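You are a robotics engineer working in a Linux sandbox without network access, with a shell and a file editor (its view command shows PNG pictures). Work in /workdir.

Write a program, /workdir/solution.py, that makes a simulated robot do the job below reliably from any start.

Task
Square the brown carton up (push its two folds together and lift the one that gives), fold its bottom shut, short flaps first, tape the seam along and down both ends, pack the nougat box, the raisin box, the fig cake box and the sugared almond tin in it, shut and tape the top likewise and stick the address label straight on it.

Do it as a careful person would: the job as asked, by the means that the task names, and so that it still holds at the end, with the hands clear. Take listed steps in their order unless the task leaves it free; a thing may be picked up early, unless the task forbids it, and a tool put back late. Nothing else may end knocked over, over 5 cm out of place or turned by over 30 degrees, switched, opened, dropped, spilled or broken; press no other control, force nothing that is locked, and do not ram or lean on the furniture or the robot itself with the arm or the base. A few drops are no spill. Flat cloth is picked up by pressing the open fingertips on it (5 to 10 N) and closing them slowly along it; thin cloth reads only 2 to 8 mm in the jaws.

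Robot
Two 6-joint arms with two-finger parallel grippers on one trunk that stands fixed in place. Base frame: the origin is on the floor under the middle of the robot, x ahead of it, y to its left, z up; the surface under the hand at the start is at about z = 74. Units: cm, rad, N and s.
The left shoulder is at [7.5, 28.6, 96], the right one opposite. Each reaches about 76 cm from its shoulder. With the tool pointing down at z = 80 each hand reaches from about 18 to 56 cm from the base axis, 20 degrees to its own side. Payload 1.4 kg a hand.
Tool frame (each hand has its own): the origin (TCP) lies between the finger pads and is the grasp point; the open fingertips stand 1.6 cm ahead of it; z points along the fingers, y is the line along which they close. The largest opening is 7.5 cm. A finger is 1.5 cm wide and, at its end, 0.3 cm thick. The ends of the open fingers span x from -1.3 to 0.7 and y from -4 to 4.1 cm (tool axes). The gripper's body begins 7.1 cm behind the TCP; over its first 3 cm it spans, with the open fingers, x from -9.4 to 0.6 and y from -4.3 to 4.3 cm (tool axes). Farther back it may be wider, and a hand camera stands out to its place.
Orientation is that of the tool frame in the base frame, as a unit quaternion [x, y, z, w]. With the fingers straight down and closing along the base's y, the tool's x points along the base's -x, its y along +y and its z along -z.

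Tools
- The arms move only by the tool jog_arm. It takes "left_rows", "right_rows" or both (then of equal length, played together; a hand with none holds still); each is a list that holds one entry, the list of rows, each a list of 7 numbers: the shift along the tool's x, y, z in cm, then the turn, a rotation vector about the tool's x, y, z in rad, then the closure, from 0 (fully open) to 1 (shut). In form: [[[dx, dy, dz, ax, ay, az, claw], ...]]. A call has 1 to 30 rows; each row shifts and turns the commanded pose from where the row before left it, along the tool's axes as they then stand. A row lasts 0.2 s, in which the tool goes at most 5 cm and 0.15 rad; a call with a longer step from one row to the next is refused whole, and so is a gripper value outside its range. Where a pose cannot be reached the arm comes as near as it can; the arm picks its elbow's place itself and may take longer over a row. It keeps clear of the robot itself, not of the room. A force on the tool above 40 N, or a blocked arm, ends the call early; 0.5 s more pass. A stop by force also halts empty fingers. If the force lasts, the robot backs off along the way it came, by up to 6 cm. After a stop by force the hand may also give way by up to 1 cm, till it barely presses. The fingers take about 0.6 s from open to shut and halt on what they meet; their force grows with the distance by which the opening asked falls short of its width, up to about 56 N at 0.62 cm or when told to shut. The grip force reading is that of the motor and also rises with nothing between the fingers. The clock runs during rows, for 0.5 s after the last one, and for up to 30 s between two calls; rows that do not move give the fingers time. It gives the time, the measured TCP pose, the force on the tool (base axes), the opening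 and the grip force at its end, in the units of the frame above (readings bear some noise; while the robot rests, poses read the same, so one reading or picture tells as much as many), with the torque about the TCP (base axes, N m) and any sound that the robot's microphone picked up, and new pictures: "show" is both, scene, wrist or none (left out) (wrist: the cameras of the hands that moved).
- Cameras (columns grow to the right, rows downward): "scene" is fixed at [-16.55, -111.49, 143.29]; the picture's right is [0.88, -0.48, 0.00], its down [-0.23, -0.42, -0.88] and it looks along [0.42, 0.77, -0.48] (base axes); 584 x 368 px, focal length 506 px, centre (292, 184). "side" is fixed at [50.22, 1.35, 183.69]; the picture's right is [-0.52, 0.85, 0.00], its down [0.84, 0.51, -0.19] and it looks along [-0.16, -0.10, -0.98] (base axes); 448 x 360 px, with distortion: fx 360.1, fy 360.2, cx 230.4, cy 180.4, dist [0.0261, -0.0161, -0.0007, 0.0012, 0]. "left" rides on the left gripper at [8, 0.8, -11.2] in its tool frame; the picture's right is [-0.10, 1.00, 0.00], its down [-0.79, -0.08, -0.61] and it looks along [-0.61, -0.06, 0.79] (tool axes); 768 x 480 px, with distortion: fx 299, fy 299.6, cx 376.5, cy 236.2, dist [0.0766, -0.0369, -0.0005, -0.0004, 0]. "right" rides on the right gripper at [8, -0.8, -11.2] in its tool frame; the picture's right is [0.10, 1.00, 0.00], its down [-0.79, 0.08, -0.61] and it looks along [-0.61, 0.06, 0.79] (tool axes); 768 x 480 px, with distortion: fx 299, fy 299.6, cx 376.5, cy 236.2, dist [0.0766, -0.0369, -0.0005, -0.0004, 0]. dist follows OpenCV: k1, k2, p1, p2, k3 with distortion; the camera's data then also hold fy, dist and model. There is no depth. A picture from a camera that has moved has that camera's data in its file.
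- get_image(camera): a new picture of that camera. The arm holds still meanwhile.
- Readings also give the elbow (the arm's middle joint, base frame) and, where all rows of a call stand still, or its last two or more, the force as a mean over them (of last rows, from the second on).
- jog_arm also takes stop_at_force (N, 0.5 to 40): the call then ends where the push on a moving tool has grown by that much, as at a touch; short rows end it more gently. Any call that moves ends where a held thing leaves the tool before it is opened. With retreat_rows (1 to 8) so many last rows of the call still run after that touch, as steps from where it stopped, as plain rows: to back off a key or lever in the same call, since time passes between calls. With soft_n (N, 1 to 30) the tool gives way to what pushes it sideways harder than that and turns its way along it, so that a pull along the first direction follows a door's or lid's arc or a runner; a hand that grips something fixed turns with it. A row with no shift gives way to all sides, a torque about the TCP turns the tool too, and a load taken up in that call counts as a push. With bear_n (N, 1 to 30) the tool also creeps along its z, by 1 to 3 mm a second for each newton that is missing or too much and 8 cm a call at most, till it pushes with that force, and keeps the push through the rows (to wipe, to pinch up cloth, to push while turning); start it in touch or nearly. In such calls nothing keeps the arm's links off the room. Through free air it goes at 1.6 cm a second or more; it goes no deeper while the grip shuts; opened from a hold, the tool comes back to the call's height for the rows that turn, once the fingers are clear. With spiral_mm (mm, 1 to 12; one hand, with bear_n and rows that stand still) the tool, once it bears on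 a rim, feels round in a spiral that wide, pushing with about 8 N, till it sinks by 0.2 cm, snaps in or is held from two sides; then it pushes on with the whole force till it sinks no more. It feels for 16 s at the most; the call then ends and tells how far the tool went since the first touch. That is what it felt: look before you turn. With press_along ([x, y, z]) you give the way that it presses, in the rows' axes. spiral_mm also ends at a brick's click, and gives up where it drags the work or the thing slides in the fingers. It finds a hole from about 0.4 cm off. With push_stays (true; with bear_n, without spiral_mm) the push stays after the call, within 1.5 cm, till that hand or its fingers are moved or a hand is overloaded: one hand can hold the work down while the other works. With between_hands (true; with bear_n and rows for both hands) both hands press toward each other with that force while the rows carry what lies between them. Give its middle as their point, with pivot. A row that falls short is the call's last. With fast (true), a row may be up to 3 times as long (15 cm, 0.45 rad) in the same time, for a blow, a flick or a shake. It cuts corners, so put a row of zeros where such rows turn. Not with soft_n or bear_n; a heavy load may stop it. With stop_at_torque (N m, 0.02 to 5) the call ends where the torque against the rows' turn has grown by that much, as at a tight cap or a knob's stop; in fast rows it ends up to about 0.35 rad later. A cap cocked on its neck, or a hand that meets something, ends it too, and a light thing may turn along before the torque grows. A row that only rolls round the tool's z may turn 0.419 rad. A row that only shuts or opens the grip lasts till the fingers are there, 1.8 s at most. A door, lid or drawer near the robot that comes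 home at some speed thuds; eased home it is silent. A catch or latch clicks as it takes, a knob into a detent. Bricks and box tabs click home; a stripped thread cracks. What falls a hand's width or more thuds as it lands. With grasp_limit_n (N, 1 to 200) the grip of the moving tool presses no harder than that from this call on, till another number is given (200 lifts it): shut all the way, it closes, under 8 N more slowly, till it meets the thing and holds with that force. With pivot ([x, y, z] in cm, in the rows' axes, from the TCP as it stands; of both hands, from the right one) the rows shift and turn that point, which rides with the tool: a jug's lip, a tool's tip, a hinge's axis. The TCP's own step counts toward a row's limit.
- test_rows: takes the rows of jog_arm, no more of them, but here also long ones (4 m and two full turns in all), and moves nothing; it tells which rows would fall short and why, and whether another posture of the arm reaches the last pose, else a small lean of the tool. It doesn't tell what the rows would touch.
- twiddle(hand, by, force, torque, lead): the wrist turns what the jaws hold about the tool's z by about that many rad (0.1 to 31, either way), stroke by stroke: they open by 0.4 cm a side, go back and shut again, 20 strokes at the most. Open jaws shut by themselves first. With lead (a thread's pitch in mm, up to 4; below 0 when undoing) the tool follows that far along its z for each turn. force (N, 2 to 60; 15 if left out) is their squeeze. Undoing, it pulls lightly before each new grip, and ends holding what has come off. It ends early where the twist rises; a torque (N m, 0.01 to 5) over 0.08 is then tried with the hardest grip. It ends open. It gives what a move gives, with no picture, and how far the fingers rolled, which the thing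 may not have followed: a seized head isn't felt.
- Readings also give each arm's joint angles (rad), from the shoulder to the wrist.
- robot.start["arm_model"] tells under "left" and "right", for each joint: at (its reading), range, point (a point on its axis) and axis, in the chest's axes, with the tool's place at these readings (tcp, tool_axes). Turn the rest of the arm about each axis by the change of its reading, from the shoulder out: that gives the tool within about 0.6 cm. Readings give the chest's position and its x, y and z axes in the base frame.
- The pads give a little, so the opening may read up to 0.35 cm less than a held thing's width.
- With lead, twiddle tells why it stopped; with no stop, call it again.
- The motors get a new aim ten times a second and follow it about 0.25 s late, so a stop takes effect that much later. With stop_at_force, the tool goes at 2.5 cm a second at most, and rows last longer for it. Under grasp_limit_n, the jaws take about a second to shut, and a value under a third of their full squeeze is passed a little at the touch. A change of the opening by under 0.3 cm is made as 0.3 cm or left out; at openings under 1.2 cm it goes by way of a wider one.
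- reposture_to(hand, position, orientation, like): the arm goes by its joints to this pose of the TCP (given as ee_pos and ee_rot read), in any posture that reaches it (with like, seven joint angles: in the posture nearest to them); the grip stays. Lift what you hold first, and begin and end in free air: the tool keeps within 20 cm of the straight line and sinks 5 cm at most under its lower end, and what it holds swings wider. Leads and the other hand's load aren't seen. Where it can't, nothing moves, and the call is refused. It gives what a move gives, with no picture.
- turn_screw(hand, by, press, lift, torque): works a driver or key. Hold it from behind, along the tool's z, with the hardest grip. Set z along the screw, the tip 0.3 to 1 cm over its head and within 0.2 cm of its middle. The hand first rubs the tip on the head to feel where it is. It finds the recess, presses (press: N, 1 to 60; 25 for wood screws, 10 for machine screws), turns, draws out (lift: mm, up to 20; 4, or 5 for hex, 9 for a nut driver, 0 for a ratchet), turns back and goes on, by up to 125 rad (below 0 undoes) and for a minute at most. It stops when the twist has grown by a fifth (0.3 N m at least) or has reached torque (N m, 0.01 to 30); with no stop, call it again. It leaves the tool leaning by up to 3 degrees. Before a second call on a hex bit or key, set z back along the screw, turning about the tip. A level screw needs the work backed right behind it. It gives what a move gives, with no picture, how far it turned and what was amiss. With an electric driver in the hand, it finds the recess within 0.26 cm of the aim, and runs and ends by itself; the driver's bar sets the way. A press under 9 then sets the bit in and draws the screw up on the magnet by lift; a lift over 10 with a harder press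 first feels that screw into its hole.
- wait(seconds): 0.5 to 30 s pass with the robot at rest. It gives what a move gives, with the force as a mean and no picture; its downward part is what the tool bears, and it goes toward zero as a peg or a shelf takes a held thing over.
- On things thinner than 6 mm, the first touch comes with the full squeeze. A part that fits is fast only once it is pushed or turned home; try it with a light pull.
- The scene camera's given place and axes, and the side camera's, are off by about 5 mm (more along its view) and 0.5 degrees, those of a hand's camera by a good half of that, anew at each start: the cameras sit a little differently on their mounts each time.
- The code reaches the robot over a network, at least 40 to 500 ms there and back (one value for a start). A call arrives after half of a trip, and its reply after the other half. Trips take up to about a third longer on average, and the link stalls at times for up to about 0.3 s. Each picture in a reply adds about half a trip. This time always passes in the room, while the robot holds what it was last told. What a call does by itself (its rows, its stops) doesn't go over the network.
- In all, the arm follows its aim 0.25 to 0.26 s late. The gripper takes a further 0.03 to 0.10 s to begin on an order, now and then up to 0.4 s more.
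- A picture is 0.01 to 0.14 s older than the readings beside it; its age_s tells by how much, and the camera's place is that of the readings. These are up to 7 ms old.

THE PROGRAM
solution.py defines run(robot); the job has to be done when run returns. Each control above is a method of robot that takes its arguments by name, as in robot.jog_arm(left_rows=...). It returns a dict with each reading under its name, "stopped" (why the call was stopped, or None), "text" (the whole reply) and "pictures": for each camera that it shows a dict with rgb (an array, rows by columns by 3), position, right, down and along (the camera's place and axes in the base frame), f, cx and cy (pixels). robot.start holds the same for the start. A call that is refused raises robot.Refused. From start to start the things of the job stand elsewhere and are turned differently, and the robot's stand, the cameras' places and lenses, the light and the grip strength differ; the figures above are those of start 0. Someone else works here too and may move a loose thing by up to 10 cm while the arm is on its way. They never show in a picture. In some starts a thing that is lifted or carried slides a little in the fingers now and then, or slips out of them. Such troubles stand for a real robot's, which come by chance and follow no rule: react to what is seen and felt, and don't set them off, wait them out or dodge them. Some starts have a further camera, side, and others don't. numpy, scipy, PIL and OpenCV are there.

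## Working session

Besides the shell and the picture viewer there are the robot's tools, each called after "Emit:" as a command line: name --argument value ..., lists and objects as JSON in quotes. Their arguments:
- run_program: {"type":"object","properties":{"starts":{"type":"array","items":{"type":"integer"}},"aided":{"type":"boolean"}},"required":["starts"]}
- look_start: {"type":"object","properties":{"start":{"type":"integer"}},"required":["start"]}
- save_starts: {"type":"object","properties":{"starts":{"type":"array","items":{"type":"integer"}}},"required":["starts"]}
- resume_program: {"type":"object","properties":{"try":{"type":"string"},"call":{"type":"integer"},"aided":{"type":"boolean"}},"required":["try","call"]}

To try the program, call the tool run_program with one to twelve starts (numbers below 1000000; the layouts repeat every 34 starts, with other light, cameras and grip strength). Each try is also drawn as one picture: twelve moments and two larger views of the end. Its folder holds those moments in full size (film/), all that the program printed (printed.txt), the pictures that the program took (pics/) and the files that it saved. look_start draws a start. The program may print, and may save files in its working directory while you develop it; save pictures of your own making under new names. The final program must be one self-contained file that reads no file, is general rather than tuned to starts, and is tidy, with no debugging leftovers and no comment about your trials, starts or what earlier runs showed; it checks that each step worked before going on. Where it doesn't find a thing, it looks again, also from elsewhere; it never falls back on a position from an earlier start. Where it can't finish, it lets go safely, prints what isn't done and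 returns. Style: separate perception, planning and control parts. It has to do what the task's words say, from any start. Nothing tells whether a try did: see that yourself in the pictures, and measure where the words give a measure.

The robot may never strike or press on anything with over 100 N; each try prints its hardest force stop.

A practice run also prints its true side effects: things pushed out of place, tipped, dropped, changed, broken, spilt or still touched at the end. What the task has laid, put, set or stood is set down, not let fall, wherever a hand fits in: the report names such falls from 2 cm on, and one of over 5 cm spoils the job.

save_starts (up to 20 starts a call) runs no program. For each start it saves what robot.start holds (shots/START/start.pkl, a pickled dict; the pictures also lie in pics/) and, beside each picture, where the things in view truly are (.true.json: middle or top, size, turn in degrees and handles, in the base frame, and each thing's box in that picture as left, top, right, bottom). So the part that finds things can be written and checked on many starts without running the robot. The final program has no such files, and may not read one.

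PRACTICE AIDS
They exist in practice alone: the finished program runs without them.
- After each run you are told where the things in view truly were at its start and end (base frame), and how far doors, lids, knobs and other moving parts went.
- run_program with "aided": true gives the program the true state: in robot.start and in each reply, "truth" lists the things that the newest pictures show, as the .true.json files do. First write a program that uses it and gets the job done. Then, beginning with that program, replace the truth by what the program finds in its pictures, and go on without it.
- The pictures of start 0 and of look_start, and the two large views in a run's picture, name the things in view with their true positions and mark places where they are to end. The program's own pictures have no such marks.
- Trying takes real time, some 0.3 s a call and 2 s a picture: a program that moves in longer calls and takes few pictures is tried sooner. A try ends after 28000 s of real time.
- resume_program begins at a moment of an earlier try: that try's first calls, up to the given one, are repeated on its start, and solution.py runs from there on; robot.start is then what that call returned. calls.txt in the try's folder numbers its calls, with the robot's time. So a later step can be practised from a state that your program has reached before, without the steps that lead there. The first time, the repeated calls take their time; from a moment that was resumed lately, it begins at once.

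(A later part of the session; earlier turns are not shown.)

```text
truly, at the start (base frame, cm): brown carton middle [54.7, -19.5, 74.2], turned -90.0 degrees; nougat box middle [53.2, 11.5, 75.2], turned -88.0 degrees; brown carton inside top [50.5, -19.5, 81.8], turned -90.0 degrees; raisin box middle [45.1, 19.9, 75.8], turned 77.0 degrees; fig cake box middle [42.0, -2.2, 75.5], turned -46.0 degrees; sugared almond tin middle [62.3, -4.5, 76.9], turned -86.0 degrees; address label middle [65.2, 8.0, 81.5], turned -90.0 degrees; brown carton front bottom flap middle [46.1, -19.5, 74.2], turned to 0.0 degrees (shut 90.0, open 0.0); brown carton left bottom flap middle [46.5, -16.0, 74.8], turned to 0.0 degrees (shut 90.0, open 0.0); brown carton back bottom flap middle [46.1, -34.5, 75.1], turned to 0.0 degrees (shut 90.0, open 0.0); brown carton right bottom flap middle [46.4, -38.0, 74.4], turned to -0.0 degrees (shut 90.0, open 0.0); brown carton left wall middle [54.7, -16.0, 74.8], turned to 2.0 degrees (shut 90.0, open 0.0); brown carton back wall middle [54.7, -34.5, 75.1], turned to 178.0 degrees (shut 90.0, open 0.0); brown carton right wall middle [54.7, -38.0, 74.4], turned to 2.0 degrees (shut 90.0, open 0.0); brown carton left top flap middle [62.9, -16.0, 74.8], turned to 0.0 degrees (shut 90.0, open 0.0); brown carton front top flap middle [63.3, -19.5, 74.2], turned to 0.0 degrees (shut 90.0, open 0.0)
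truly, at the end (base frame, cm): brown carton middle [38.6, 3.2, 79.0], turned 67.0 degrees; nougat box middle [47.6, -4.5, 75.9], turned -120.0 degrees; brown carton inside top [45.7, 0.3, 74.8], turned 67.0 degrees; raisin box middle [45.5, 4.8, 76.5], turned -112.0 degrees; fig cake box middle [41.8, -2.9, 76.2], turned 65.0 degrees; address label middle [65.2, 8.0, 81.5], turned -90.0 degrees; brown carton back wall middle [52.9, -2.4, 79.0], turned to 91.2 degrees (shut 90.0, open 0.0); brown carton back top flap middle [53.7, -2.8, 87.5], turned to -13.2 degrees (shut 90.0, open 0.0); brown carton right wall middle [50.0, 10.7, 79.0], turned to 88.8 degrees (shut 90.0, open 0.0); brown carton back bottom flap middle [49.3, -0.9, 74.2], turned to 90.0 degrees (shut 90.0, open 0.0); brown carton right top flap middle [50.2, 11.1, 87.2], turned to -6.2 degrees (shut 90.0, open 0.0); brown carton front top flap middle [40.5, 2.4, 87.0], turned to 32.6 degrees (shut 90.0, open 0.0); brown carton left bottom flap middle [42.8, -6.4, 74.6], turned to 89.7 degrees (shut 90.0, open 0.0); label feeder middle [67.8, 8.0, 77.7], turned -90.0 degrees; brown carton left wall middle [41.4, -9.9, 79.0], turned to 88.8 degrees (shut 90.0, open 0.0); brown carton left top flap middle [41.4, -10.0, 87.2], turned to -1.3 degrees (shut 90.0, open 0.0)
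truly, parts that move: brown carton front bottom flap turns from 90 (shut) to 0 (open) degrees: 0 at the start, -5.4 to 90.3 on the way, 90 at the end; brown carton left bottom flap turns from 90 (shut) to 0 (open) degrees: 0 at the start, -0.6 to 135.3 on the way, 89.7 at the end; brown carton back bottom flap turns from 90 (shut) to 0 (open) degrees: 0 at the start, -3.8 to 90.3 on the way, 90 at the end; brown carton right bottom flap turns from 90 (shut) to 0 (open) degrees: -0 at the start, -1 to 119.9 on the way, 89.7 at the end; brown carton left wall turns from 90 (shut) to 0 (open) degrees: 2 at the start, 2 to 90.5 on the way, 88.8 at the end; brown carton back wall turns from 90 (shut) to 0 (open) degrees: 178 at the start, 45 to 178 on the way, 91.2 at the end; brown carton right wall turns from 90 (shut) to 0 (open) degrees: 2 at the start, 2 to 135 on the way, 88.8 at the end; brown carton left top flap turns from 90 (shut) to 0 (open) degrees: 0 at the start, -1.5 to 1.3 on the way, -1.3 at the end
#648 TROUBLE the left hand cannot reach its place approach:2303 pack:2694 insist:2246 
#673 TROUBLE the left hand cannot reach its place shows_inside:2648 recover:2656 pack:2701 
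#693 TROUBLE the fingers do not get down beside the sugared almond tin take:2608 take_goods:2643 park:2668 
#746 TROUBLE the fingers do not get down beside the sugared almond tin take:2608 take_goods:2643 park:2668 
#764 !! stopped in row 5 (left hand): the arm was blocked (hand on something outside); the commanded pose is now the m take:2607 take_goods:2643 park:2668
#764 TROUBLE stopped in row 5 (left hand): the arm was blocked (hand on something outside); the commanded pose is now the measured one take:2607 take_goods:2643 park:2668 
#768 !! left row 2 (row 2: joint 4 at its end (1 is at the shoulder); short by 2.0 cm and 0.087 rad) seek:2198 insist:2251 run:3110
#768 TROUBLE a hand fell short of its goal seek:2198 insist:2251 run:3110 
#821 TROUBLE the fingers do not get down beside the sugared almond tin take:2608 take_goods:2643 park:2668 
#821 END 17 pack the sugared almond tin Trouble('the fingers do not get down beside the sugared almond tin') park:2668 take_goods:2643 take:2608 check:3076 check:1887

start 223: the program ran to its end; ended at 1586 s after 1014 calls; force stops 0; side effects: none; picture: runs/125_start223/film.png
truly, at the start (base frame, cm): brown carton middle [47.2, -31.5, 74.2], turned -108.0 degrees; nougat box middle [46.5, 7.0, 75.2], turned -74.0 degrees; brown carton inside top [43.2, -30.3, 81.8], turned -108.0 degrees; raisin box middle [32.6, 10.9, 75.8], turned 47.0 degrees; fig cake box middle [32.4, -1.9, 75.5], turned 100.0 degrees; sugared almond tin middle [34.3, -15.2, 76.9], turned 71.0 degrees; address label middle [59.2, 1.3, 81.5], turned -65.0 degrees; brown carton back bottom flap middle [34.5, -43.2, 75.1], turned to 0.0 degrees (shut 90.0, open 0.0); brown carton right bottom flap middle [33.8, -46.7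, 74.4], turned to -0.0 degrees (shut 90.0, open 0.0); brown carton back wall middle [42.7, -45.8, 75.1], turned to 178.0 degrees (shut 90.0, open 0.0); brown carton front bottom flap middle [39.0, -28.9, 74.2], turned to 0.0 degrees (shut 90.0, open 0.0); brown carton right wall middle [41.6, -49.2, 74.4], turned to 2.0 degrees (shut 90.0, open 0.0); brown carton left bottom flap middle [40.4, -25.7, 74.8], turned to 0.0 degrees (shut 90.0, open 0.0); brown carton left wall middle [48.3, -28.2, 74.8], turned to 2.0 degrees (shut 90.0, open 0.0); brown carton back top flap middle [50.9, -48.5, 75.1], turned to 0.0 degrees (shut 90.0, open 0.0); brown carton right top flap middle [49.5, -51.7, 74.4], turned to -0.0 degrees (shut 90.0, open 0.0)
truly, at the end (base frame, cm): brown carton middle [55.7, -6.5, 79.0], turned -2.0 degrees; address label middle [55.6, -11.2, 84.0], turned -92.0 degrees; brown carton left top flap middle [48.2, -14.0, 83.4], turned to 89.8 degrees (shut 90.0, open 0.0); brown carton left wall middle [44.4, -13.9, 79.0], turned to 89.8 degrees (shut 90.0, open 0.0); brown carton back top flap middle [55.4, -18.1, 83.8], turned to 90.1 degrees (shut 90.0, open 0.0); brown carton back wall middle [55.3, -21.9, 79.0], turned to 90.2 degrees (shut 90.0, open 0.0); red tape gun middle [46.6, -66.2, 76.9], turned -2.0 degrees; brown carton front top flap middle [55.6, -10.3, 83.8], turned to 90.0 degrees (shut 90.0, open 0.0)
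truly, parts that move: brown carton back bottom flap turns from 90 (shut) to 0 (open) degrees: 0 at the start, -1.2 to 90.3 on the way, 90 at the end; brown carton right bottom flap turns from 90 (shut) to 0 (open) degrees: -0 at the start, -0.5 to 125.3 on the way, 89.7 at the end; brown carton back wall turns from 90 (shut) to 0 (open) degrees: 178 at the start, 45 to 178 on the way, 90.2 at the end; brown carton front bottom flap turns from 90 (shut) to 0 (open) degrees: 0 at the start, -6 to 90.3 on the way, 90 at the end; brown carton right wall turns from 90 (shut) to 0 (open) degrees: 2 at the start, 2 to 135 on the way, 89.8 at the end; brown carton left bottom flap turns from 90 (shut) to 0 (open) degrees: 0 at the start, -2 to 133.1 on the way, 89.7 at the end; brown carton left wall turns from 90 (shut) to 0 (open) degrees: 2 at the start, 2 to 90.9 on the way, 89.8 at the end; brown carton back top flap turns from 90 (shut) to 0 (open) degrees: 0 at the start, -7.9 to 90.3 on the way, 90.1 at the end
#594 TROUBLE the fig cake box has been moved approach:2308 take:2605 take_goods:2643 
Done.
```

```bash
cd /workdir; sed -n '/pack the nougat/,$p' runs/125_start222/trace.txt | cut -c1-210 | head -70
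```

```text
#522 >> pack the nougat box
#527 see carton rss [45.6 -7.6 6.6 0.1 -0.7 -0.7 2.3 -0.5] -> [45.6 -7.6 6.7 0.3 -0.3 -0.9 2.7 0.3] 106 0.81 0s
#544 see nougat box lss [50 32 -90] -> [49.8 31.6 -90.4] 34 0.90 0s
#556 see carton lss [45.7 0.5 68.1 0.3 -0.3 -0.9 2.7 0.3] -> [45.6 0.4 68 0.7 -2.8 -1 1.5 1.1] 79 0.83 nougat box [0.2 0.1 -0.2 -0.2 -0 0.2] 25 0.85 0s
#570 colour red 0.26
#570 == mark 15 sim 986 real 1103
#570 >> pack the fig cake box
#574 see fig cake box lss [41 33 30] -> [40.2 32.6 30 ] 30 0.91 0s
#588 see carton lss [45.6 0.4 68 0.7 -2.8 -1 1.6 1.1] -> [46.1 0.5 66.6 1.1 -2.9 -0.8 2.2 0.2] 86 0.79 fig cake box [0.2 -0 -0.2 -0.2 0.8 0 ] 21 0.81 0s
#602 colour green 0.18
#602 == mark 16 sim 1035 real 1141
#602 >> pack the raisin box
#606 see raisin box lss [45.2 20.1 77 ] -> [45.1 20.2 77 ] 30 0.88 0s
#622 see carton lss [46.1 0.5 66.6 1.1 -2.9 -0.8 2.2 0.2] -> [45.9 0.4 67 1.9 -1.8 -1 1.9 -0.4] 88 0.79 raisin box [0.3 0.1 -0.3 0.1 -2.1 0.5] 21 0.83 0s
#636 colour purple 0.04
#636 == mark 17 sim 1088 real 1187
#636 >> pack the sugared almond tin
#640 see sugared almond tin lss [60 29 0] -> [59.6 28.7 0 ] 17 0.91 0s
#648 TROUBLE the left hand cannot reach its place approach:2303 pack:2694 insist:2246 
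#648 RETRY after None
#655 see carton rss [45.9 0.4 67 1.9 -1.8 -1 1.9 -0.5] -> [45.8 0.5 67.3 1.1 -1.5 -1 1.9 1.2] 119 0.83 0s
#659 see carton lss [45.8 0.5 67.3 1.1 -1.5 -1 1.9 1.2] -> [45.7 0.4 67.4 1.1 -3.4 -0.9 2.3 2.1] 87 0.82 sugared almond tin [0.3 0 -0.1 0 -1.2 0 ] 14 0.77 0s
#673 TROUBLE the left hand cannot reach its place shows_inside:2648 recover:2656 pack:2701 
#673 RETRY after None
#682 see carton lrss [45.7 0.4 67.4 1.1 -3.4 -0.9 2.3 2.1] -> [46.1 0.1 69.5 0.4 -1.2 -0.5 0.2 1.2] 148 0.84 0s
#687 see sugared almond tin lss [51.6 4.6 -112.6] -> [52.1 4.2 -112.6] 14 0.91 0s
#693 TROUBLE the fingers do not get down beside the sugared almond tin take:2608 take_goods:2643 park:2668 
#693 RETRY after None
#702 see carton lrss [46.1 0.2 69.5 0.4 -1.2 -0.5 0.2 1.2] -> [46.7 -0 61.1 0.5 -0.3 -1.1 -0.7 0.9] 157 0.82 0s
#706 see carton rss [46.7 -0 61.1 0.5 -0.3 -1.1 -0.7 0.9] -> [46.7 -0.1 61.1 0.6 -0.2 -1.3 -0.2 1 ] 88 0.77 0s
#723 see sugared almond tin lss [52.1 4.2 -112.6] -> NONE 1s
#729 see sugared almond tin lrss [52.1 4.2 -112.6] -> NONE 0s
#735 see sugared almond tin lrss [52.1 4.2 -112.6] -> [51.5 3.8 -112.6] 10 0.73 0s
#740 see sugared almond tin lss [51.5 3.8 -112.6] -> NONE 1s
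#746 TROUBLE the fingers do not get down beside the sugared almond tin take:2608 take_goods:2643 park:2668 
#746 RETRY after None
#755 see carton lrss [45.7 0.5 68.1 0.6 -0.2 -1.3 -0.2 1 ] -> [45.9 -0 64.7 0.6 -1.4 4.9 0.6 0.6] 152 0.83 0s
#761 see sugared almond tin lss [51.5 3.8 -112.6] -> [52 3.9 -112.6] 14 0.92 0s
#764 !! stopped in row 5 (left hand): the arm was blocked (hand on something outside); the commanded pose is now the m take:2607 take_goods:2643 park:2668
#764 TROUBLE stopped in row 5 (left hand): the arm was blocked (hand on something outside); the commanded pose is now the measured one take:2607 take_goods:2643 park:2668 
#764 RETRY after None
#768 !! left row 2 (row 2: joint 4 at its end (1 is at the shoulder); short by 2.0 cm and 0.087 rad) seek:2198 insist:2251 run:3110
#768 TROUBLE a hand fell short of its goal seek:2198 insist:2251 run:3110 
#774 see carton lrss [45.9 -0 64.7 0.6 -1.4 4.9 0.6 0.6] -> [45.9 0.5 62.2 1.2 -1 7.4 0.8 -0 ] 122 0.80 0s
#780 see carton rss [45.9 0.5 62.2 1.2 -1 7.4 0.8 -0 ] -> [45.9 0.4 62.2 1.2 -0.9 7.9 0.9 0.6] 85 0.79 0s
#797 see sugared almond tin lss [52 3.9 -112.6] -> NONE 1s
#803 see sugared almond tin lrss [52 3.9 -112.6] -> NONE 0s
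#809 see sugared almond tin lrss [52 3.9 -112.6] -> [51.7 4 -112.6] 10 0.73 0s
#814 see sugared almond tin lss [51.7 4 -112.6] -> NONE 1s
#821 TROUBLE the fingers do not get down beside the sugared almond tin take:2608 take_goods:2643 park:2668 
#821 END 17 pack the sugared almond tin Trouble('the fingers do not get down beside the sugared almond tin') park:2668 take_goods:2643 take:2608 check:3076 check:1887
#821 == mark end sim 1385 real 1486
```

View /workdir/runs/125_start222/film.png

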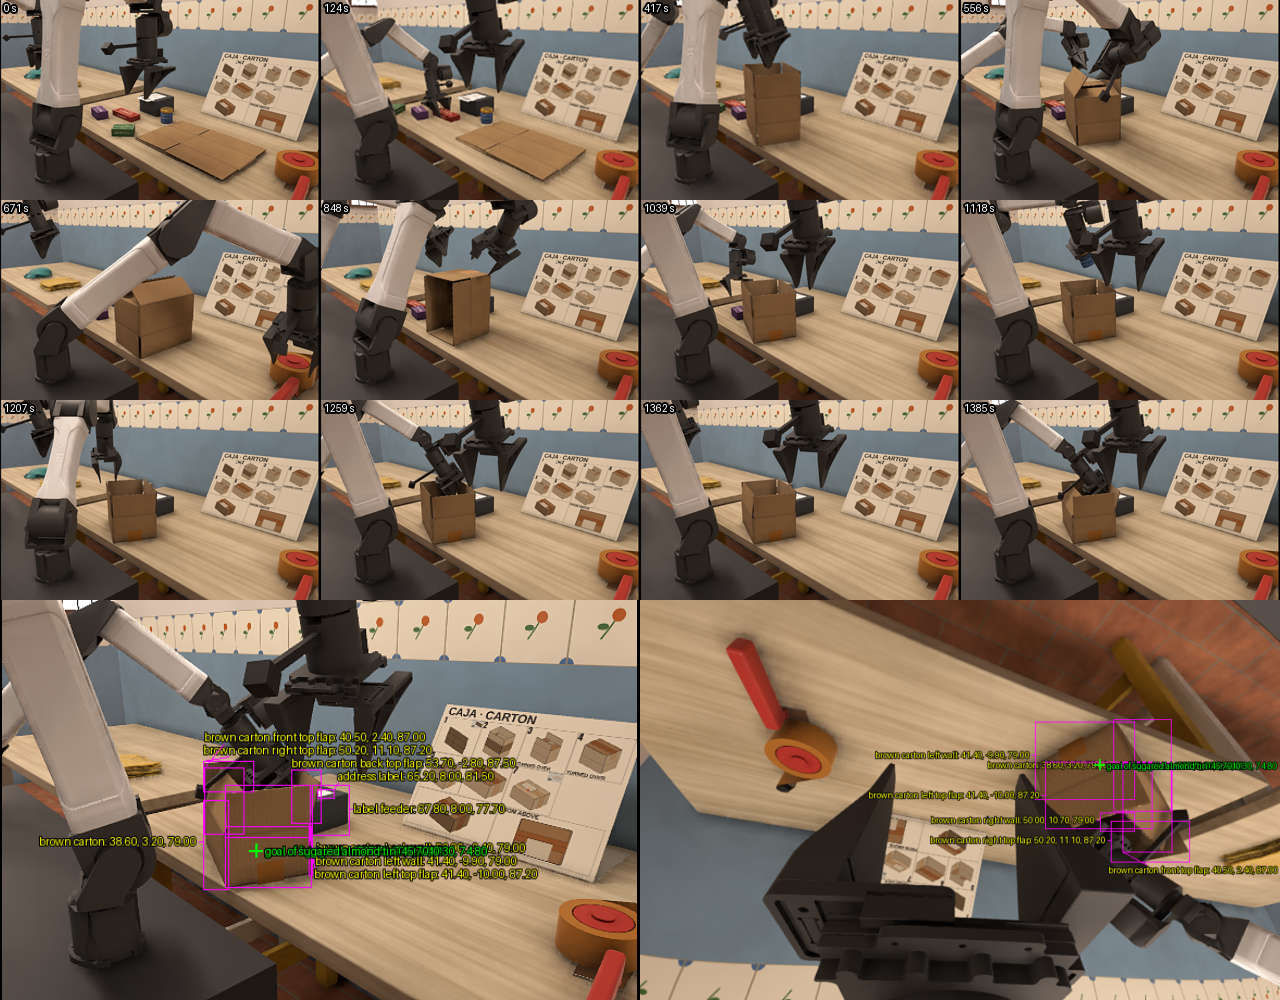

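```bash
cd /workdir; sed -n 1,400p src/h_rig.py; cat src/i_eyes.py
```

```text
# ======================================================================================================================
# Control: the arms and the cameras
# ======================================================================================================================
class Trouble(Exception):
    """A step has not gone as it should."""


def check(condition, trouble):
    if not condition:
        raise Trouble(trouble)


class Aim:
    """What an arm is asked for in one row: a reading, the joints' lead for its push, and the closure."""

    def __init__(self, pose, lead, claw):
        self.pose, self.lead, self.claw = pose, lead, claw
        self.command, self.drift, self.trim = pose, np.zeros(6), np.zeros(3)


class Arm:
    """One arm's readings, and the commands that bring its soft, rubbing joints where they are wanted."""
    unsure = False

    def __init__(self, hand):
        self.hand, self.aim, self.point = hand, None, TIP
        self.weight, self.weight_at, self.load = 0.0, TIP, np.zeros((0, 4))

    def read(self, reply):
        self.at = Pose(reply[self.hand + '_ee_pos'], Rotation.from_quat(reply[self.hand + '_ee_rot']).as_matrix())
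        self.force, self.gap = np.array(reply[self.hand + '_contact_force'], float), reply[self.hand + '_finger_gap']
        if self.aim is None:
            self.aim = Aim(self.at, np.zeros(6), float(np.clip(1 - self.gap / FULL_GAP, 0, 1)))

    def carry(self, weight=0.0, at=TIP, balls=np.zeros((0, 4))):
        self.weight, self.weight_at, self.load = weight, at, balls

    def forget(self):
        """The robot has set its command to about where the tool is."""
        self.aim, self.unsure = Aim(self.at, np.zeros(6), self.aim.claw), True

    def rebase(self):
        """In free air: takes the robot's command to be the one that holds the tool where it is."""
        lead = self.aim.command.shifted(-self.aim.trim) @ self.aim.pose.inv()
        self.aim.pose, self.aim.command, self.aim.trim = self.at, lead @ self.at, np.zeros(3)

    @property
    def error(self):
        """From the fingertips, or the point that works, to where it should be."""
        return self.aim.pose @ self.point - self.at @ self.point

    def command(self, aims):
        """Works out each aim's command, which leads the joints by their friction, the load and the push."""
        last, q_last = self.aim, solve_arm(self.hand, self.aim.pose)[0]
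        for aim_ in aims:
            q = solve_arm(self.hand, aim_.pose)[0]
            aim_.drift = np.clip(last.drift + (q - q_last) / 0.004, -1, 1)
            aim_.trim = last.trim * math.exp(-norm(aim_.pose.p - last.pose.p) / 15)
            friction = vec(0.004, 0.006 + 0.0002 * norm((aim_.pose.p - ARM_BASE[self.hand])[:2]), 0.009, 0.007, 0.008, 0.006)
            lead = friction * aim_.drift + aim_.lead + strain(self.hand, Push(aim_.pose, Z * self.weight, self.weight_at))
            led = tool_pose(self.hand, q + lead) @ tool_pose(self.hand, q).inv() @ aim_.pose
            aim_.command = within_reach(self.hand, led.shifted(aim_.trim))
            last, q_last = aim_, q
        return aims


class Rig:
    """Both arms and the cameras. Poses are the true ones; the world knows how they read."""

    def __init__(self, robot, world):
        self.robot, self.world, self.heard = robot, world, ''
        self.arms = {hand: Arm(hand) for hand in HANDS}
        self.take(robot.start)
        pictures = robot.start['pictures']
        self.fixed_cameras = [name for name in pictures if name not in HANDS]
        self.mounts = {hand: View(hand, pictures[hand]).pose.inv() @ self.arms[hand].at for hand in HANDS}

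    def take(self, reply):
        if 'left_ee_pos' in reply:
            for arm in self.arms.values():
                arm.read(reply)
        self.heard += str(reply.get('heard') or '')
        return reply

    def call(self, name, **arguments):
        try:
            return self.take(getattr(self.robot, name)(**arguments))
        except self.robot.Refused as refusal:
            raise Trouble(f'the robot refused a call ({refusal})') from None

    def wait(self, seconds):
        self.call('wait', seconds=seconds)

    def view(self, name, picture=None):
        """A new picture of that camera, or a given one, made ready for fitting."""
        view = View(name, picture or self.call('get_image', camera=name)['pictures'][name])
        view.arms = [block for hand in HANDS for block in arm_blocks(hand, self.at(hand), self.arms[hand].gap)]
        if name in HANDS:
            view.tool = view.pose @ self.mounts[name]
            seen_from = view.tool @ self.at(name).inv()
            view.arms = [block.moved(seen_from) for block in view.arms]
        self.world.balance(view)
        return view

    def at(self, hand):
        return self.world.tool(hand, self.arms[hand].at)

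    def goal(self, hand):
        return self.world.tool(hand, self.arms[hand].aim.pose)

    def gap(self, hand):
        return self.arms[hand].gap

    def move(self, left=None, right=None, speed=8.0, rest=1, **options):
        """Follows waypoints: each a pose or push, a closure, or a pair of both. Then rests for some rows."""
        ways = {hand: way if isinstance(way, list) else [way] for hand, way in zip(HANDS, (left, right)) if way is not None}
        tracks = {hand: [self.arms[hand].aim] for hand in ways}
        for i in range(max(map(len, ways.values()))):
            ends = {hand: self.next_aim(hand, tracks[hand][-1], way[i] if i < len(way) else ()) for hand, way in ways.items()}
            count = math.ceil(max(self.rows_between(hand, tracks[hand][-1], end, speed) for hand, end in ends.items()))
            for hand, end in ends.items():
                start = tracks[hand][-1]
                tracks[hand] += [Aim(start.pose.toward(end.pose, t), start.lead + (end.lead - start.lead) * t, end.claw)
                                 for t in np.linspace(0, 1, count + 1)[1:]]
        self.play({hand: track[1:] for hand, track in tracks.items()}, rest, options)

    def both(self, stances, **how):
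        self.move([stance['left'] for stance in stances], [stance['right'] for stance in stances], **how)

    def next_aim(self, hand, last, waypoint):
        pose, lead, claw = last.pose, last.lead, last.claw
        for part in waypoint if isinstance(waypoint, tuple) else (waypoint,):
            if isinstance(part, Pose):
                pose, lead = self.world.reading(hand, part), strain(hand, part)
            else:
                claw = float(part)
        return Aim(pose, lead, claw)

    @staticmethod
    def rows_between(hand, start, end, speed):
        distance, angle = start.pose.gap(end.pose)
        swing = abs(solve_arm(hand, end.pose)[0] - solve_arm(hand, start.pose)[0])[:3].max()
        return max(1, 5 * distance / speed - 1e-6, 80 * swing / speed, angle / 0.1, abs(end.lead - start.lead).max() / 0.02)

    def play(self, tracks, rest, options):
        """Sends the aims as rows, both hands' together, in calls of 30 at most."""
        tracks = {hand: self.arms[hand].command(track + [copy.copy(track[-1]) for _ in range(rest)]) for hand, track in tracks.items()}
        steps, last = [], {hand: self.arms[hand].aim for hand in tracks}
        for aims in (dict(zip(tracks, row)) for row in zip(*tracks.values())):
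            count = math.ceil(max(1, *(np.max(last[hand].command.gap(aims[hand].command) / vec(4.9, 0.148)) for hand in aims)))
            for t in np.linspace(0, 1, count + 1)[1:]:
                steps.append({hand: copy.copy(aims[hand]) for hand in aims})
                for hand in aims:
                    steps[-1][hand].command = last[hand].command.toward(aims[hand].command, t)
            last = aims
        for part in np.array_split(steps, math.ceil(len(steps) / 30)):
            self.jog(part, options)

    def jog(self, steps, options):
        rows = {}
        for hand in steps[0]:
            aims = [self.arms[hand].aim] + [step[hand] for step in steps]
            changes = [(a.command.inv() @ b.command, b.claw) for a, b in zip(aims, aims[1:])]
            rows[hand + '_rows'] = [[[*map(float, d.p), *map(float, rotvec(d.R)), claw] for d, claw in changes]]
        reply = self.call('jog_arm', **rows, **options)
        for hand, aim_ in steps[-1].items():
            self.arms[hand].aim = aim_
        short = {hand: norm(self.arms[hand].error) for hand in steps[0] if hand + ' hand out of reach' in reply['text']}
        for hand in HANDS if reply['stopped'] else short:
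            self.arms[hand].forget()
        check(not reply['stopped'], reply['stopped'])
        check(max(short.values(), default=0) < 2.5, 'a hand fell short of its goal')

    def grip(self, force, *hands):
        """Shuts the jaws."""
        self.move(**dict.fromkeys(hands, 1), rest=6, grasp_limit_n=force)

    def settle(self, *hands, within=0.15, tries=2):
        """In free air: trims the commands till the tools stand at their goals; after overshooting, by less."""
        before = dict.fromkeys(hands, np.zeros(3))
        for _ in range(tries):
            errors = {hand: arm.error for hand, arm in self.arms.items()
                      if hand in hands and within < norm(arm.error) < 2.2 and arm.force @ unit(arm.error) > -10}
            for hand, error in errors.items():
                gain = 1 if before[hand] @ error >= 0 else norm(before[hand]) / (norm(before[hand]) + norm(error))
                self.arms[hand].aim.trim = self.arms[hand].aim.trim + gain * error
            before.update(errors)
            if errors:
                self.move(**dict.fromkeys(errors, ()))

    def reach(self, speed=6.0, **ways):
        """Moves through free air and settles."""
        self.move(**ways, speed=speed)
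        self.settle(*ways)

    def track(self, tries=3, within=0.5, speed=6.0, **goals):
        """In touch: goes to the goals and leans the commands on till the tools are there; gives the error left."""
        for _ in range(tries):
            self.move(**goals, speed=speed)
            error = max(norm(self.arms[hand].error) for hand in goals)
            for hand in goals:
                self.arms[hand].aim.trim = self.arms[hand].aim.trim + 0.8 * self.arms[hand].error
            if error < within:
                break
        return error

    def relax(self, *hands):
        """Takes back what tracking has added to the commands."""
        for hand in hands:
            self.arms[hand].aim.trim = np.zeros(3)

    def lift(self, height, *hands):
        """Stops pushing, where the tools have got to, and raises them."""
        self.relax(*hands)
        self.move(**{hand: [self.at(hand).shifted(Z * z) for z in (0.4, height)] for hand in hands})

    def room(self, hand, gap=None, save=()):
        """The arm's room, with its jaws that far open, among the things, save the named ones, and beside the other arm."""
        balls = lambda arm, opening=None: np.r_[hand_balls(arm.gap if opening is None or arm.weight else opening), arm.load]
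        idle = Room(self.world, other(hand), balls(self.arms[other(hand)]))
        centres, radii = idle.balls(solve_arm(other(hand), self.arms[other(hand)].at)[0])
        return Room(self.world, hand, balls(self.arms[hand], gap), self.world.blocks(*save), (centres[0], radii))

    def apart(self, hand, goal):
        """The room between the arms if this one went to the goal."""
        reads = {side: self.world.reading(hand, goal) if side == hand else self.arms[side].at for side in HANDS}
        return arms_apart(*(solve_arm(side, read)[0] for side, read in reads.items()))[0]

    def travel(self, hand, goal, claw=None, save=()):
        """Goes to the goal by a way that keeps clear of everything."""
        arm = self.arms[hand]
        if arm.unsure:
            arm.rebase()
        claw = arm.aim.claw if claw is None else claw
        room = self.room(hand, FULL_GAP * (1 - claw), save)
        read = self.world.reading(hand, goal)
        start, (end, stretch) = solve_arm(hand, arm.aim.pose)[0], solve_arm(hand, read)
        check(min(stretch, *(end - JOINT_LOW), *(JOINT_HIGH - end)) > 0, f'the {hand} hand cannot reach its place')
        path = next(filter(None, (room.route(start, end, spare) for spare in (5, 3, 1.5, 0.6))), None)
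        check(path, f'there is no way for the {hand} hand')
        self.play({hand: [Aim(pose, np.zeros(6), claw) for pose in room.paced(path)]}, 1, {})
        if arm.unsure or 2 < norm(arm.error) < 5:
            arm.rebase()
            arm.unsure = False
            self.move(**{hand: goal})

    def feel(self, hand, way, reach):
        """Creeps along a line till something holds the tool back, and gives the pose on the line at which it does."""
        arm, start, idle = self.arms[hand], self.goal(hand), self.arms[hand].force
        for gone in np.arange(0.25, reach, 0.25):
            if arm.error @ way < 0.36:
                arm.aim.trim = arm.aim.trim + 0.7 * (arm.error - way * (arm.error @ way))
            self.move(**{hand: start.shifted(way * gone)}, speed=2.5)
            if arm.error @ way > 0.6 or (idle - arm.force) @ way > 3.5:
                return self.goal(hand).shifted(-way * (arm.error @ way))
        raise Trouble(f'the {hand} hand felt nothing')

    def skim(self, hand, way, span, hover):
        """Touches the table, then creeps along just over it; gives the pose at which an edge stops it within the span, or None."""
        arm, (least, reach) = self.arms[hand], span
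        self.settle(hand)
        idle, gone = arm.force, 0.0
        start = self.feel(hand, -Z, 3.0).shifted(Z * hover)
        for _ in range(3):
            self.move(**{hand: [start.shifted(Z * 0.8), start.shifted(Z * 0.15)]}, speed=4)
            if arm.error[2] < 0.25:
                break
            arm.aim.trim = arm.aim.trim + Z * arm.error[2]
        for _ in range(math.ceil(reach / 0.3) + 9):
            load, error = arm.force - idle, start.shifted(way * gone) @ TIP - self.at(hand) @ TIP
            if load[2] > 4 and error[2] > 0.12:
                arm.aim.trim = arm.aim.trim + Z * 0.3
            elif gone > least and (error @ way > 0.7 or -load @ way > 3.5):
                return start.shifted(way * (gone - error @ way))
            else:
                arm.aim.trim = arm.aim.trim + Z * 0.7 * (error[2] if gone else error[2] + 0.1)
                gone += 0.3 * (gone < 1 or error[2] > -0.2)
            if gone > reach:
                break
            self.move(**{hand: start.shifted(way * gone)}, speed=2.5)
        return None


def look_pose(hand, x, y, z, yaw, tilt, roll):
    """A pose of the left hand from which it looks over the table, or the like one of the right hand."""
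    side = 1 if hand == 'left' else -1
    return tip_at((x, side * (y + 4) - 4, z), down(side * yaw, tilt) @ rot(Z, side * roll))


class Eyes:
    """Takes pictures, from the places that it takes, and brings the world up to date with them."""
    REST = (28, 30, 101, -15, 18, 0)
    ROUNDS = ([(36, 28, 97, 0, 8, 0), (38, 24, 95, -20, 20, 70), (47, 14, 95, -22, 42, 0), (40, 18, 96, -10, 15, -70), REST],
              [(46, 36, 99, 5, 30, 0), (44, 8, 99, -25, 25, -40), (32, 14, 97, -20, 2, 30), REST])

    def __init__(self, rig, world):
        self.rig, self.world = rig, world

    def rest(self, *hands):
        for hand in hands:
            if not self.resting(hand):
                self.rig.travel(hand, look_pose(hand, *self.REST))

    def resting(self, hand):
        return norm(self.rig.goal(hand).p - look_pose(hand, *self.REST).p) < 2

    def views(self, *hands):
        return [self.rig.view(name) for name in (*hands, *self.rig.fixed_cameras)]

    def see(self, name, *hands, guesses=()):
        """Looks at a thing with these hands' cameras and the fixed ones; gives the views, or None if it does not show."""
        views = self.views(*hands)
        return views if self.world.update(views, name, guesses) else None

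    def seek(self, name, guesses=()):
        """Looks for a thing from one place after another, with the hands that are empty."""
        hands = [hand for hand in HANDS if not self.rig.arms[hand].weight]
        for look in (self.REST, *self.ROUNDS[0][:-1], *self.ROUNDS[1][:-1]):
            for hand in hands:
                with contextlib.suppress(Trouble):
                    self.rig.travel(hand, look_pose(hand, *look[:2], max(look[2], 101), *look[3:]), 0)
            if self.see(name, *hands, guesses=guesses or self.world.tumbled(name)):
                return
        raise Trouble(f'the {name} is not to be seen')

    def survey(self):
        """Finds all the things, and on the way learns how far the hands are from their readings."""
        rig, world = self.rig, self.world
        first = [rig.view(name, picture) for name, picture in rig.robot.start['pictures'].items()]
        for name in ('carton', 'table', 'poster'):
            world.find(first, name)
        for looks in self.ROUNDS:
            views = {hand: [] for hand in HANDS}
            for look in looks:
                for hand in HANDS[::-1]:
                    rig.travel(hand, look_pose(hand, *look), 0)
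                    views[hand].append(rig.view(hand))
                if world.shapes:
                    world.learn(world.fit([views[hand][-1] for hand in HANDS], list(world.shapes)))
            fixed = self.views()
            for name in (name for name in LOOKS if name not in world.shapes):
                world.find(views['left' if name in ('table', 'feeder', *GOODS) else 'right'] + fixed, name)
            if len(world.shapes) == len(LOOKS):
                world.floor = TABLE
                return
        raise Trouble('not found: ' + ', '.join(name for name in LOOKS if name not in world.shapes))
```

```bash
cd /workdir; sed -n '/pack the nougat/,/pack the raisin/p' runs/125_start218/trace.txt | cut -c1-170 | head -40; echo; sed -n '/pack the raisin/,/crease/p' runs/125_start217/trace.txt | cut -c1-170 | head -40
```

```text
#538 >> pack the nougat box
#543 see carton rss [45 -7.7 7.8 -0.7 1 -0.1 2.4 -1 ] -> [45 -7.6 7.9 -0.6 1.5 -0.5 2.7 -0.3] 85 0.80 0s
#554 TROUBLE the left hand cannot reach its place approach:2303 take:2605 take_goods:2643 
#554 RETRY after None
#560 see carton lrss [45.7 0.4 68.3 -0.6 1.5 -0.5 2.7 -0.3] -> [45.6 0.4 68 -0.6 1.9 1.4 1 -0.3] 148 0.83 0s
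#560 TROUBLE the left hand cannot reach its place approach:2303 take:2605 take_goods:2643 
#560 RETRY after None
#566 see carton lrss [45.6 0.4 68 -0.6 1.9 1.4 1 -0.3] -> [45.5 0.3 68 -0.8 1.1 1.5 2.5 -0.4] 146 0.83 0s
#570 see nougat box lss [62 34 30] -> [62.5 33.5 29.3] 34 0.94 0s
#586 TROUBLE the left hand cannot reach its place approach:2303 take:2605 take_goods:2643 
#586 RETRY after None
#595 see carton lrss [45.5 0.4 68 -0.8 1.1 1.5 2.5 -0.4] -> [45.5 0.5 68.1 -0.6 1.8 1.5 1 -0.4] 151 0.84 0s
#599 see nougat box lss [55 23 30] -> [54.5 22.7 29.5] 29 0.90 0s
#621 see nougat box lss [56 29 60] -> [56 28.8 59.8] 29 0.94 0s
#630 !! stopped in row 6 (left hand): the held thing left the tool; the commanded pose is now the measured one take:2614 take_goods:2643 pack:2690
#630 TROUBLE stopped in row 6 (left hand): the held thing left the tool; the commanded pose is now the measured one take:2614 take_goods:2643 pack:2690 
#630 RETRY after None
#641 see carton lrss [45.6 0.5 68.1 -0.6 1.8 1.5 1 -0.4] -> [45.5 0.4 68.1 -0.7 1.2 1.6 2.5 -0.6] 148 0.83 0s
#643 colour red 0.00
#649 see nougat box lrss [57.1 28.6 -120.4] -> [56.7 28.2 -120.6] 20 0.59 1s
#653 see nougat box lss [56.7 28.2 -120.6] -> [56.2 28.4 -119.7] 27 0.93 0s
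#675 see nougat box lss [50 21 60] -> [49.7 21.2 61.1] 32 0.79 0s
#686 see carton lss [45.6 0.4 68 -0.7 1.2 1.6 2.5 -0.6] -> [45.6 0.5 68.2 -0.1 -0.7 2.6 1.2 -0.9] 74 0.84 nougat box [0.1 0 -0.2 -0.1 -2.6 0.1] 22 0.86 0s
#699 colour red 0.25
#699 == mark 15 sim 1187 real 1264
#699 >> pack the fig cake box
#703 see fig cake box lss [49 34 60] -> [49.5 34.1 59.6] 23 0.90 0s
#716 see carton lss [45.5 0.5 68.2 -0.1 -0.6 2.6 1.2 -0.9] -> [45.8 0.5 67 -0.1 -1.1 2.6 1.5 -1.2] 81 0.77 fig cake box [-0.1 0 -0.1 -0.1 -1.7 0 ] 17 0.89 0s
#731 colour green 0.17
#731 == mark 16 sim 1241 real 1313
#731 >> pack the raisin box

#601 >> pack the raisin box
#606 see raisin box lss [38.1 30.6 -28.3] -> [38.1 30.7 -28.1] 26 0.90 0s
#613 TROUBLE the fingers do not get down beside the raisin box take:2608 take_goods:2643 pack:2690 
#613 RETRY after None
#622 see carton lrss [42.5 -2.8 55 0.7 -1.8 -1.1 2.7 0.2] -> [42.3 -2.4 55.5 0.6 -0.3 0.9 2.1 1 ] 157 0.80 0s
#626 see raisin box lss [38.1 30.7 -28 ] -> [38.1 30.6 -28.3] 26 0.91 0s
#631 TROUBLE the fingers do not get down beside the raisin box take:2608 take_goods:2643 pack:2690 
#631 RETRY after None
#640 see carton lrss [42.3 -2.4 55.5 0.6 -0.3 0.9 2.1 1 ] -> [42.4 -2.4 55.4 0.6 0.2 1.1 1.7 1.1] 156 0.81 0s
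#644 see raisin box lss [38.1 30.6 -28.3] -> [38.2 30.6 -28.4] 29 0.90 0s
#662 see raisin box lss [36 26 0] -> [35.9 26.1 0.4] 28 0.87 0s
#677 see carton lss [42.3 -2.4 55.4 0.6 0.2 1.1 1.8 1.1] -> [42.2 -2.7 55.9 1.4 -2 -0.3 0.6 -0.5] 90 0.81 raisin box [-0.1 0.1 0.2 0.1 -1 0 ] 18 0.84 0s
#692 colour purple 0.06
#692 == mark 17 sim 1229 real 1297
#692 >> pack the sugared almond tin
#697 see sugared almond tin lss [44 41 0] -> [46.5 32.2 0 ] 15 0.61 0s
#697 TROUBLE the sugared almond tin has been moved approach:2308 take:2605 take_goods:2643 
#697 RETRY after None
#706 see carton lrss [42.2 -2.7 55.9 1.4 -2 -0.3 0.6 -0.5] -> [42.1 -2.1 56.1 0.5 -0.1 0.6 1.7 1.1] 159 0.80 0s
#710 see sugared almond tin lss [46.5 32.2 0 ] -> [46.5 32.3 0 ] 17 0.77 0s
#726 see carton lss [42.1 -2.1 56.1 0.5 -0.1 0.6 1.7 1.1] -> [42 -2.5 56.7 0.6 -3.3 -0.4 1.2 0.3] 90 0.83 sugared almond tin [-0.1 0.1 -0.2 0 -0.3 0.1] 14 0.83 0s
#741 colour tin 0.01
#747 see sugared almond tin lrss [48.5 0.5 -123.3] -> NONE 0s
#753 see sugared almond tin lrss [48.5 0.5 -123.3] -> [48.5 0.7 -123.3] 12 0.65 0s
#753 == mark 18 sim 1323 real 1369
#753 >> crease one short top flap
```

```bash
cd /workdir; sed -n 54,138p src/f_room.py; sed -n 16,34p src/b_arms.py; grep -n "def world_of" -A12 tools/vis.py; grep -n "def schedule_of" -A8 tools/vis.py; ls runs/125_start218/fit5[3-9]*.pkl runs/125_start222/fit6[3-8]*.pkl | xargs -n1 basename | tr '\n' ' '
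```

```text
class Room:
    """The room of an arm, and of the balls that ride on its tool; postures are joint angles as they read."""

    def __init__(self, world, hand, own, blocks=(), balls=None):
        flaws = world.belief[hand]
        self.hand, self.own, self.blocks, self.others = hand, own, list(blocks), balls
        self.zeros, self.floor = flaws[:6], world.floor
        self.foot = Pose(ARM_BASE[hand] + flaws[8:], from_rotvec((*flaws[6:8], 0))) @ Pose(-ARM_BASE[hand])

    def posture(self, pose):
        """The posture for a tool pose, and its least margin to a joint's end or to full stretch once it pushes."""
        q, stretch = solve_arm(self.hand, self.foot.inv() @ pose)
        led = q - self.zeros + strain(self.hand, pose)
        return q - self.zeros, min((led - JOINT_LOW).min(), (JOINT_HIGH - led).min(), stretch)

    def balls(self, q):
        centres, radii = arm_balls(self.hand, q + self.zeros, self.own)
        return self.foot @ centres, radii

    def trunk_gaps(self, q):
        """For each posture: the room to the trunk and to the arm's own shoulder."""
        centres, radii = arm_balls(self.hand, q, hand_balls(0))
        trunk = TRUNK.distance(centres) - radii - 1.0
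        trunk[:, 0] -= 4.4
        return np.c_[trunk.min(1), (norm(centres - ARM_BASE[self.hand]) - radii - 8)[:, :-4].min(1)]

    def gaps(self, q):
        """For each posture: the room to the trunk, the shoulder, the table, each block and the other balls."""
        centres, radii = self.balls(q)
        d = [centres[..., 2:] - self.floor]
        if self.blocks:
            d.append(distances(self.blocks, centres))
        if self.others is not None:
            d.append((norm(centres[:, :, None] - self.others[0]) - self.others[1]).min(-1, keepdims=True) - 2.0)
        return np.c_[self.trunk_gaps(q), (np.concatenate(d, -1) - radii[:, None]).min(1)]

    def route(self, start, goal, spare):
        """Postures from start to goal that keep the spare room, save near ends that have less; None if none are found."""
        ends = np.array([start, goal])
        spare = np.r_[np.minimum(spare, (1.0, 1.0, 3.0)), np.full(self.gaps(ends).shape[1] - 3, spare)]
        slack = np.minimum(self.gaps(ends) - 0.3, spare)
        weight = vec(40, 40, 30, 22, 18, 12)
        length = lambda a, b: norm((a - b) * weight)

        def advance(a, b):
            q = np.linspace(a, b, int(length(a, b) / 1.2) + 2)
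            need = np.minimum(spare, (slack + 0.2 * length(q[:, None], ends)[..., None]).min(1))
            hit = np.flatnonzero((self.gaps(q) < need).any(1))
            return q[max(hit[0] - 2, 0)] if len(hit) else b

        if advance(start, goal) is goal:
            return [start, goal]
        random, trees = np.random.default_rng(1), [[[start]], [[goal]]]
        nearest = lambda tree, q: tree[length(np.array([branch[-1] for branch in tree]), q).argmin()]
        lifted = [solve_arm(self.hand, tool_pose(self.hand, q).shifted(Z * z))[0] for z in (4, 8, 13) for q in (goal, start)]
        low, high = JOINT_LOW + vec(1, 1, 5, 1, 1, 1) * 0.1, JOINT_HIGH - 0.1
        low[0], high[0] = (max(low[0], ends[:, 0].min() - 0.15), high[0]) if self.hand == 'left' else (low[0], min(high[0], ends[:, 0].max() + 0.15))
        for i in range(700):
            a, b = trees if i % 2 else trees[::-1]
            q = a[random.integers(len(a))][-1] + random.normal(size=6) / weight * random.choice([2, 5, 12])
            q = np.clip(lifted[i] if i < len(lifted) else q, low, high)
            branch = nearest(a, q)
            q = advance(branch[-1], q)
            if length(q, branch[-1]) > 1:
                a.append(branch + [q])
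                branch = nearest(b, q)
                met = advance(branch[-1], q)
                if met is q:
                    path = a[-1] + branch[::-1]
                    return shortened(path if i % 2 else path[::-1], lambda p, q: advance(p, q) is q, random)
                if length(met, branch[-1]) > 2:
                    b.append(branch + [met])
        return None

    def paced(self, path):
        """Tool readings, a row apart, along a path of postures; slower at its ends and where there is little room."""
        q = np.concatenate([np.linspace(a, b, 24, endpoint=False) for a, b in zip(path, path[1:])] + [path[-1:]])
        poses = [tool_pose(self.hand, angles) for angles in q]
        steps = np.c_[[a.gap(b) for a, b in zip(poses, poses[1:])], abs(np.diff(q, axis=0)).max(1)] / (4, 0.135, 0.16)
        cost = np.r_[0, np.cumsum(steps.max(1) / np.clip(self.gaps(q[1:])[:, 2:].min(1) / 6, 0.35, 1) + 1e-9)]
        marks = np.cumsum(np.r_[0.5, np.ones(max(math.ceil(cost[-1]) - 1, 0)), 0.5])
        at = marks / marks[-1] * cost[-1]
        return [tool_pose(self.hand, angles) for angles in np.array([np.interp(at, cost, joint) for joint in q.T]).T]


def solve_arm(hand, pose):
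    """Joint angles (yaw, three pitches, side swing, roll) for a tool pose, and its margin to full stretch (dm)."""
    base = ARM_BASE[hand]
    wrist = pose @ WRIST
    yaw = math.atan2(wrist[1] - base[1], wrist[0] - base[0])
    c, s = math.cos(yaw), math.sin(yaw)
    M = np.array([[c, s, 0], [-s, c, 0], [0, 0, 1]]) @ pose.R * (-1, 1, -1)
    pitch, roll = math.atan2(M[0, 2], M[2, 2]), math.atan2(M[1, 0], M[1, 1])
    swing = -math.asin(min(max(M[1, 2], -1), 1))
    r = math.hypot(*(wrist - base)[:2]) - 2 + 7.4 * math.sin(pitch)
    h = wrist[2] - base[2] + 7.4 * math.cos(pitch)
    span = math.hypot(r, h)
    bend = math.acos(min(max((span ** 2 - UPPER_ARM ** 2 - FOREARM ** 2) / (2 * UPPER_ARM * FOREARM), -1), 0.997))
    lean = math.atan2(r, h) - math.atan2(FOREARM * math.sin(bend), UPPER_ARM + FOREARM * math.cos(bend))
    elbow = bend + FOREARM_BEND
    q = vec(yaw, lean, elbow, (pitch - lean - elbow + 2 * math.pi) % (2 * math.pi) - math.pi, swing, roll)
    return q, (UPPER_ARM + FOREARM - span) / 10


91:def world_of(d,name):
92-    s=pickle.load(open(d+'/states.pkl','rb'))[name]; W=World(); vars(W).update(_unflat(s['parts'][0])); return W
93-def view_of(d,call,W):
94-    L=log_of(d); f=glob.glob(d+'/c%03d_*.png'%call)[0][:-4]; r=L[[x['call'] for x in L].index(call)]
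95-    v=load(f,r); v.arms=[b for h in HANDS for b in arm_blocks(h,W.tool(h,tool_of(r,h)),r[h+'_finger_gap'])]
96-    if v.name in HANDS:
97-        k=v.tool@W.tool(v.name,v.tool).inv(); v.arms=[Block(k@b.pose,2*b.half,None,b.form) for b in v.arms]
98-    W.balance(v); return v
99-def schedule_of(d,name):
100-    S=_unflat(pickle.load(open(d+'/states.pkl','rb'))[name]['parts'][2])['schedule']
101-    for p in [*vars(S).values(), *S.seal.values(), *S.tuck.values()]:
102-        if isinstance(p, Plan):
103-            for k, (usual, _) in p.FREE.items(): vars(p).setdefault(k, usual)
99:def schedule_of(d,name):
100-    S=_unflat(pickle.load(open(d+'/states.pkl','rb'))[name]['parts'][2])['schedule']
101-    for p in [*vars(S).values(), *S.seal.values(), *S.tuck.values()]:
102-        if isinstance(p, Plan):
103-            for k, (usual, _) in p.FREE.items(): vars(p).setdefault(k, usual)
104-    return S
fit538.pkl fit543.pkl fit560.pkl fit566.pkl fit570.pkl fit595.pkl fit599.pkl fit640.pkl fit655.pkl fit659.pkl fit682.pkl fit687.pkl 
```

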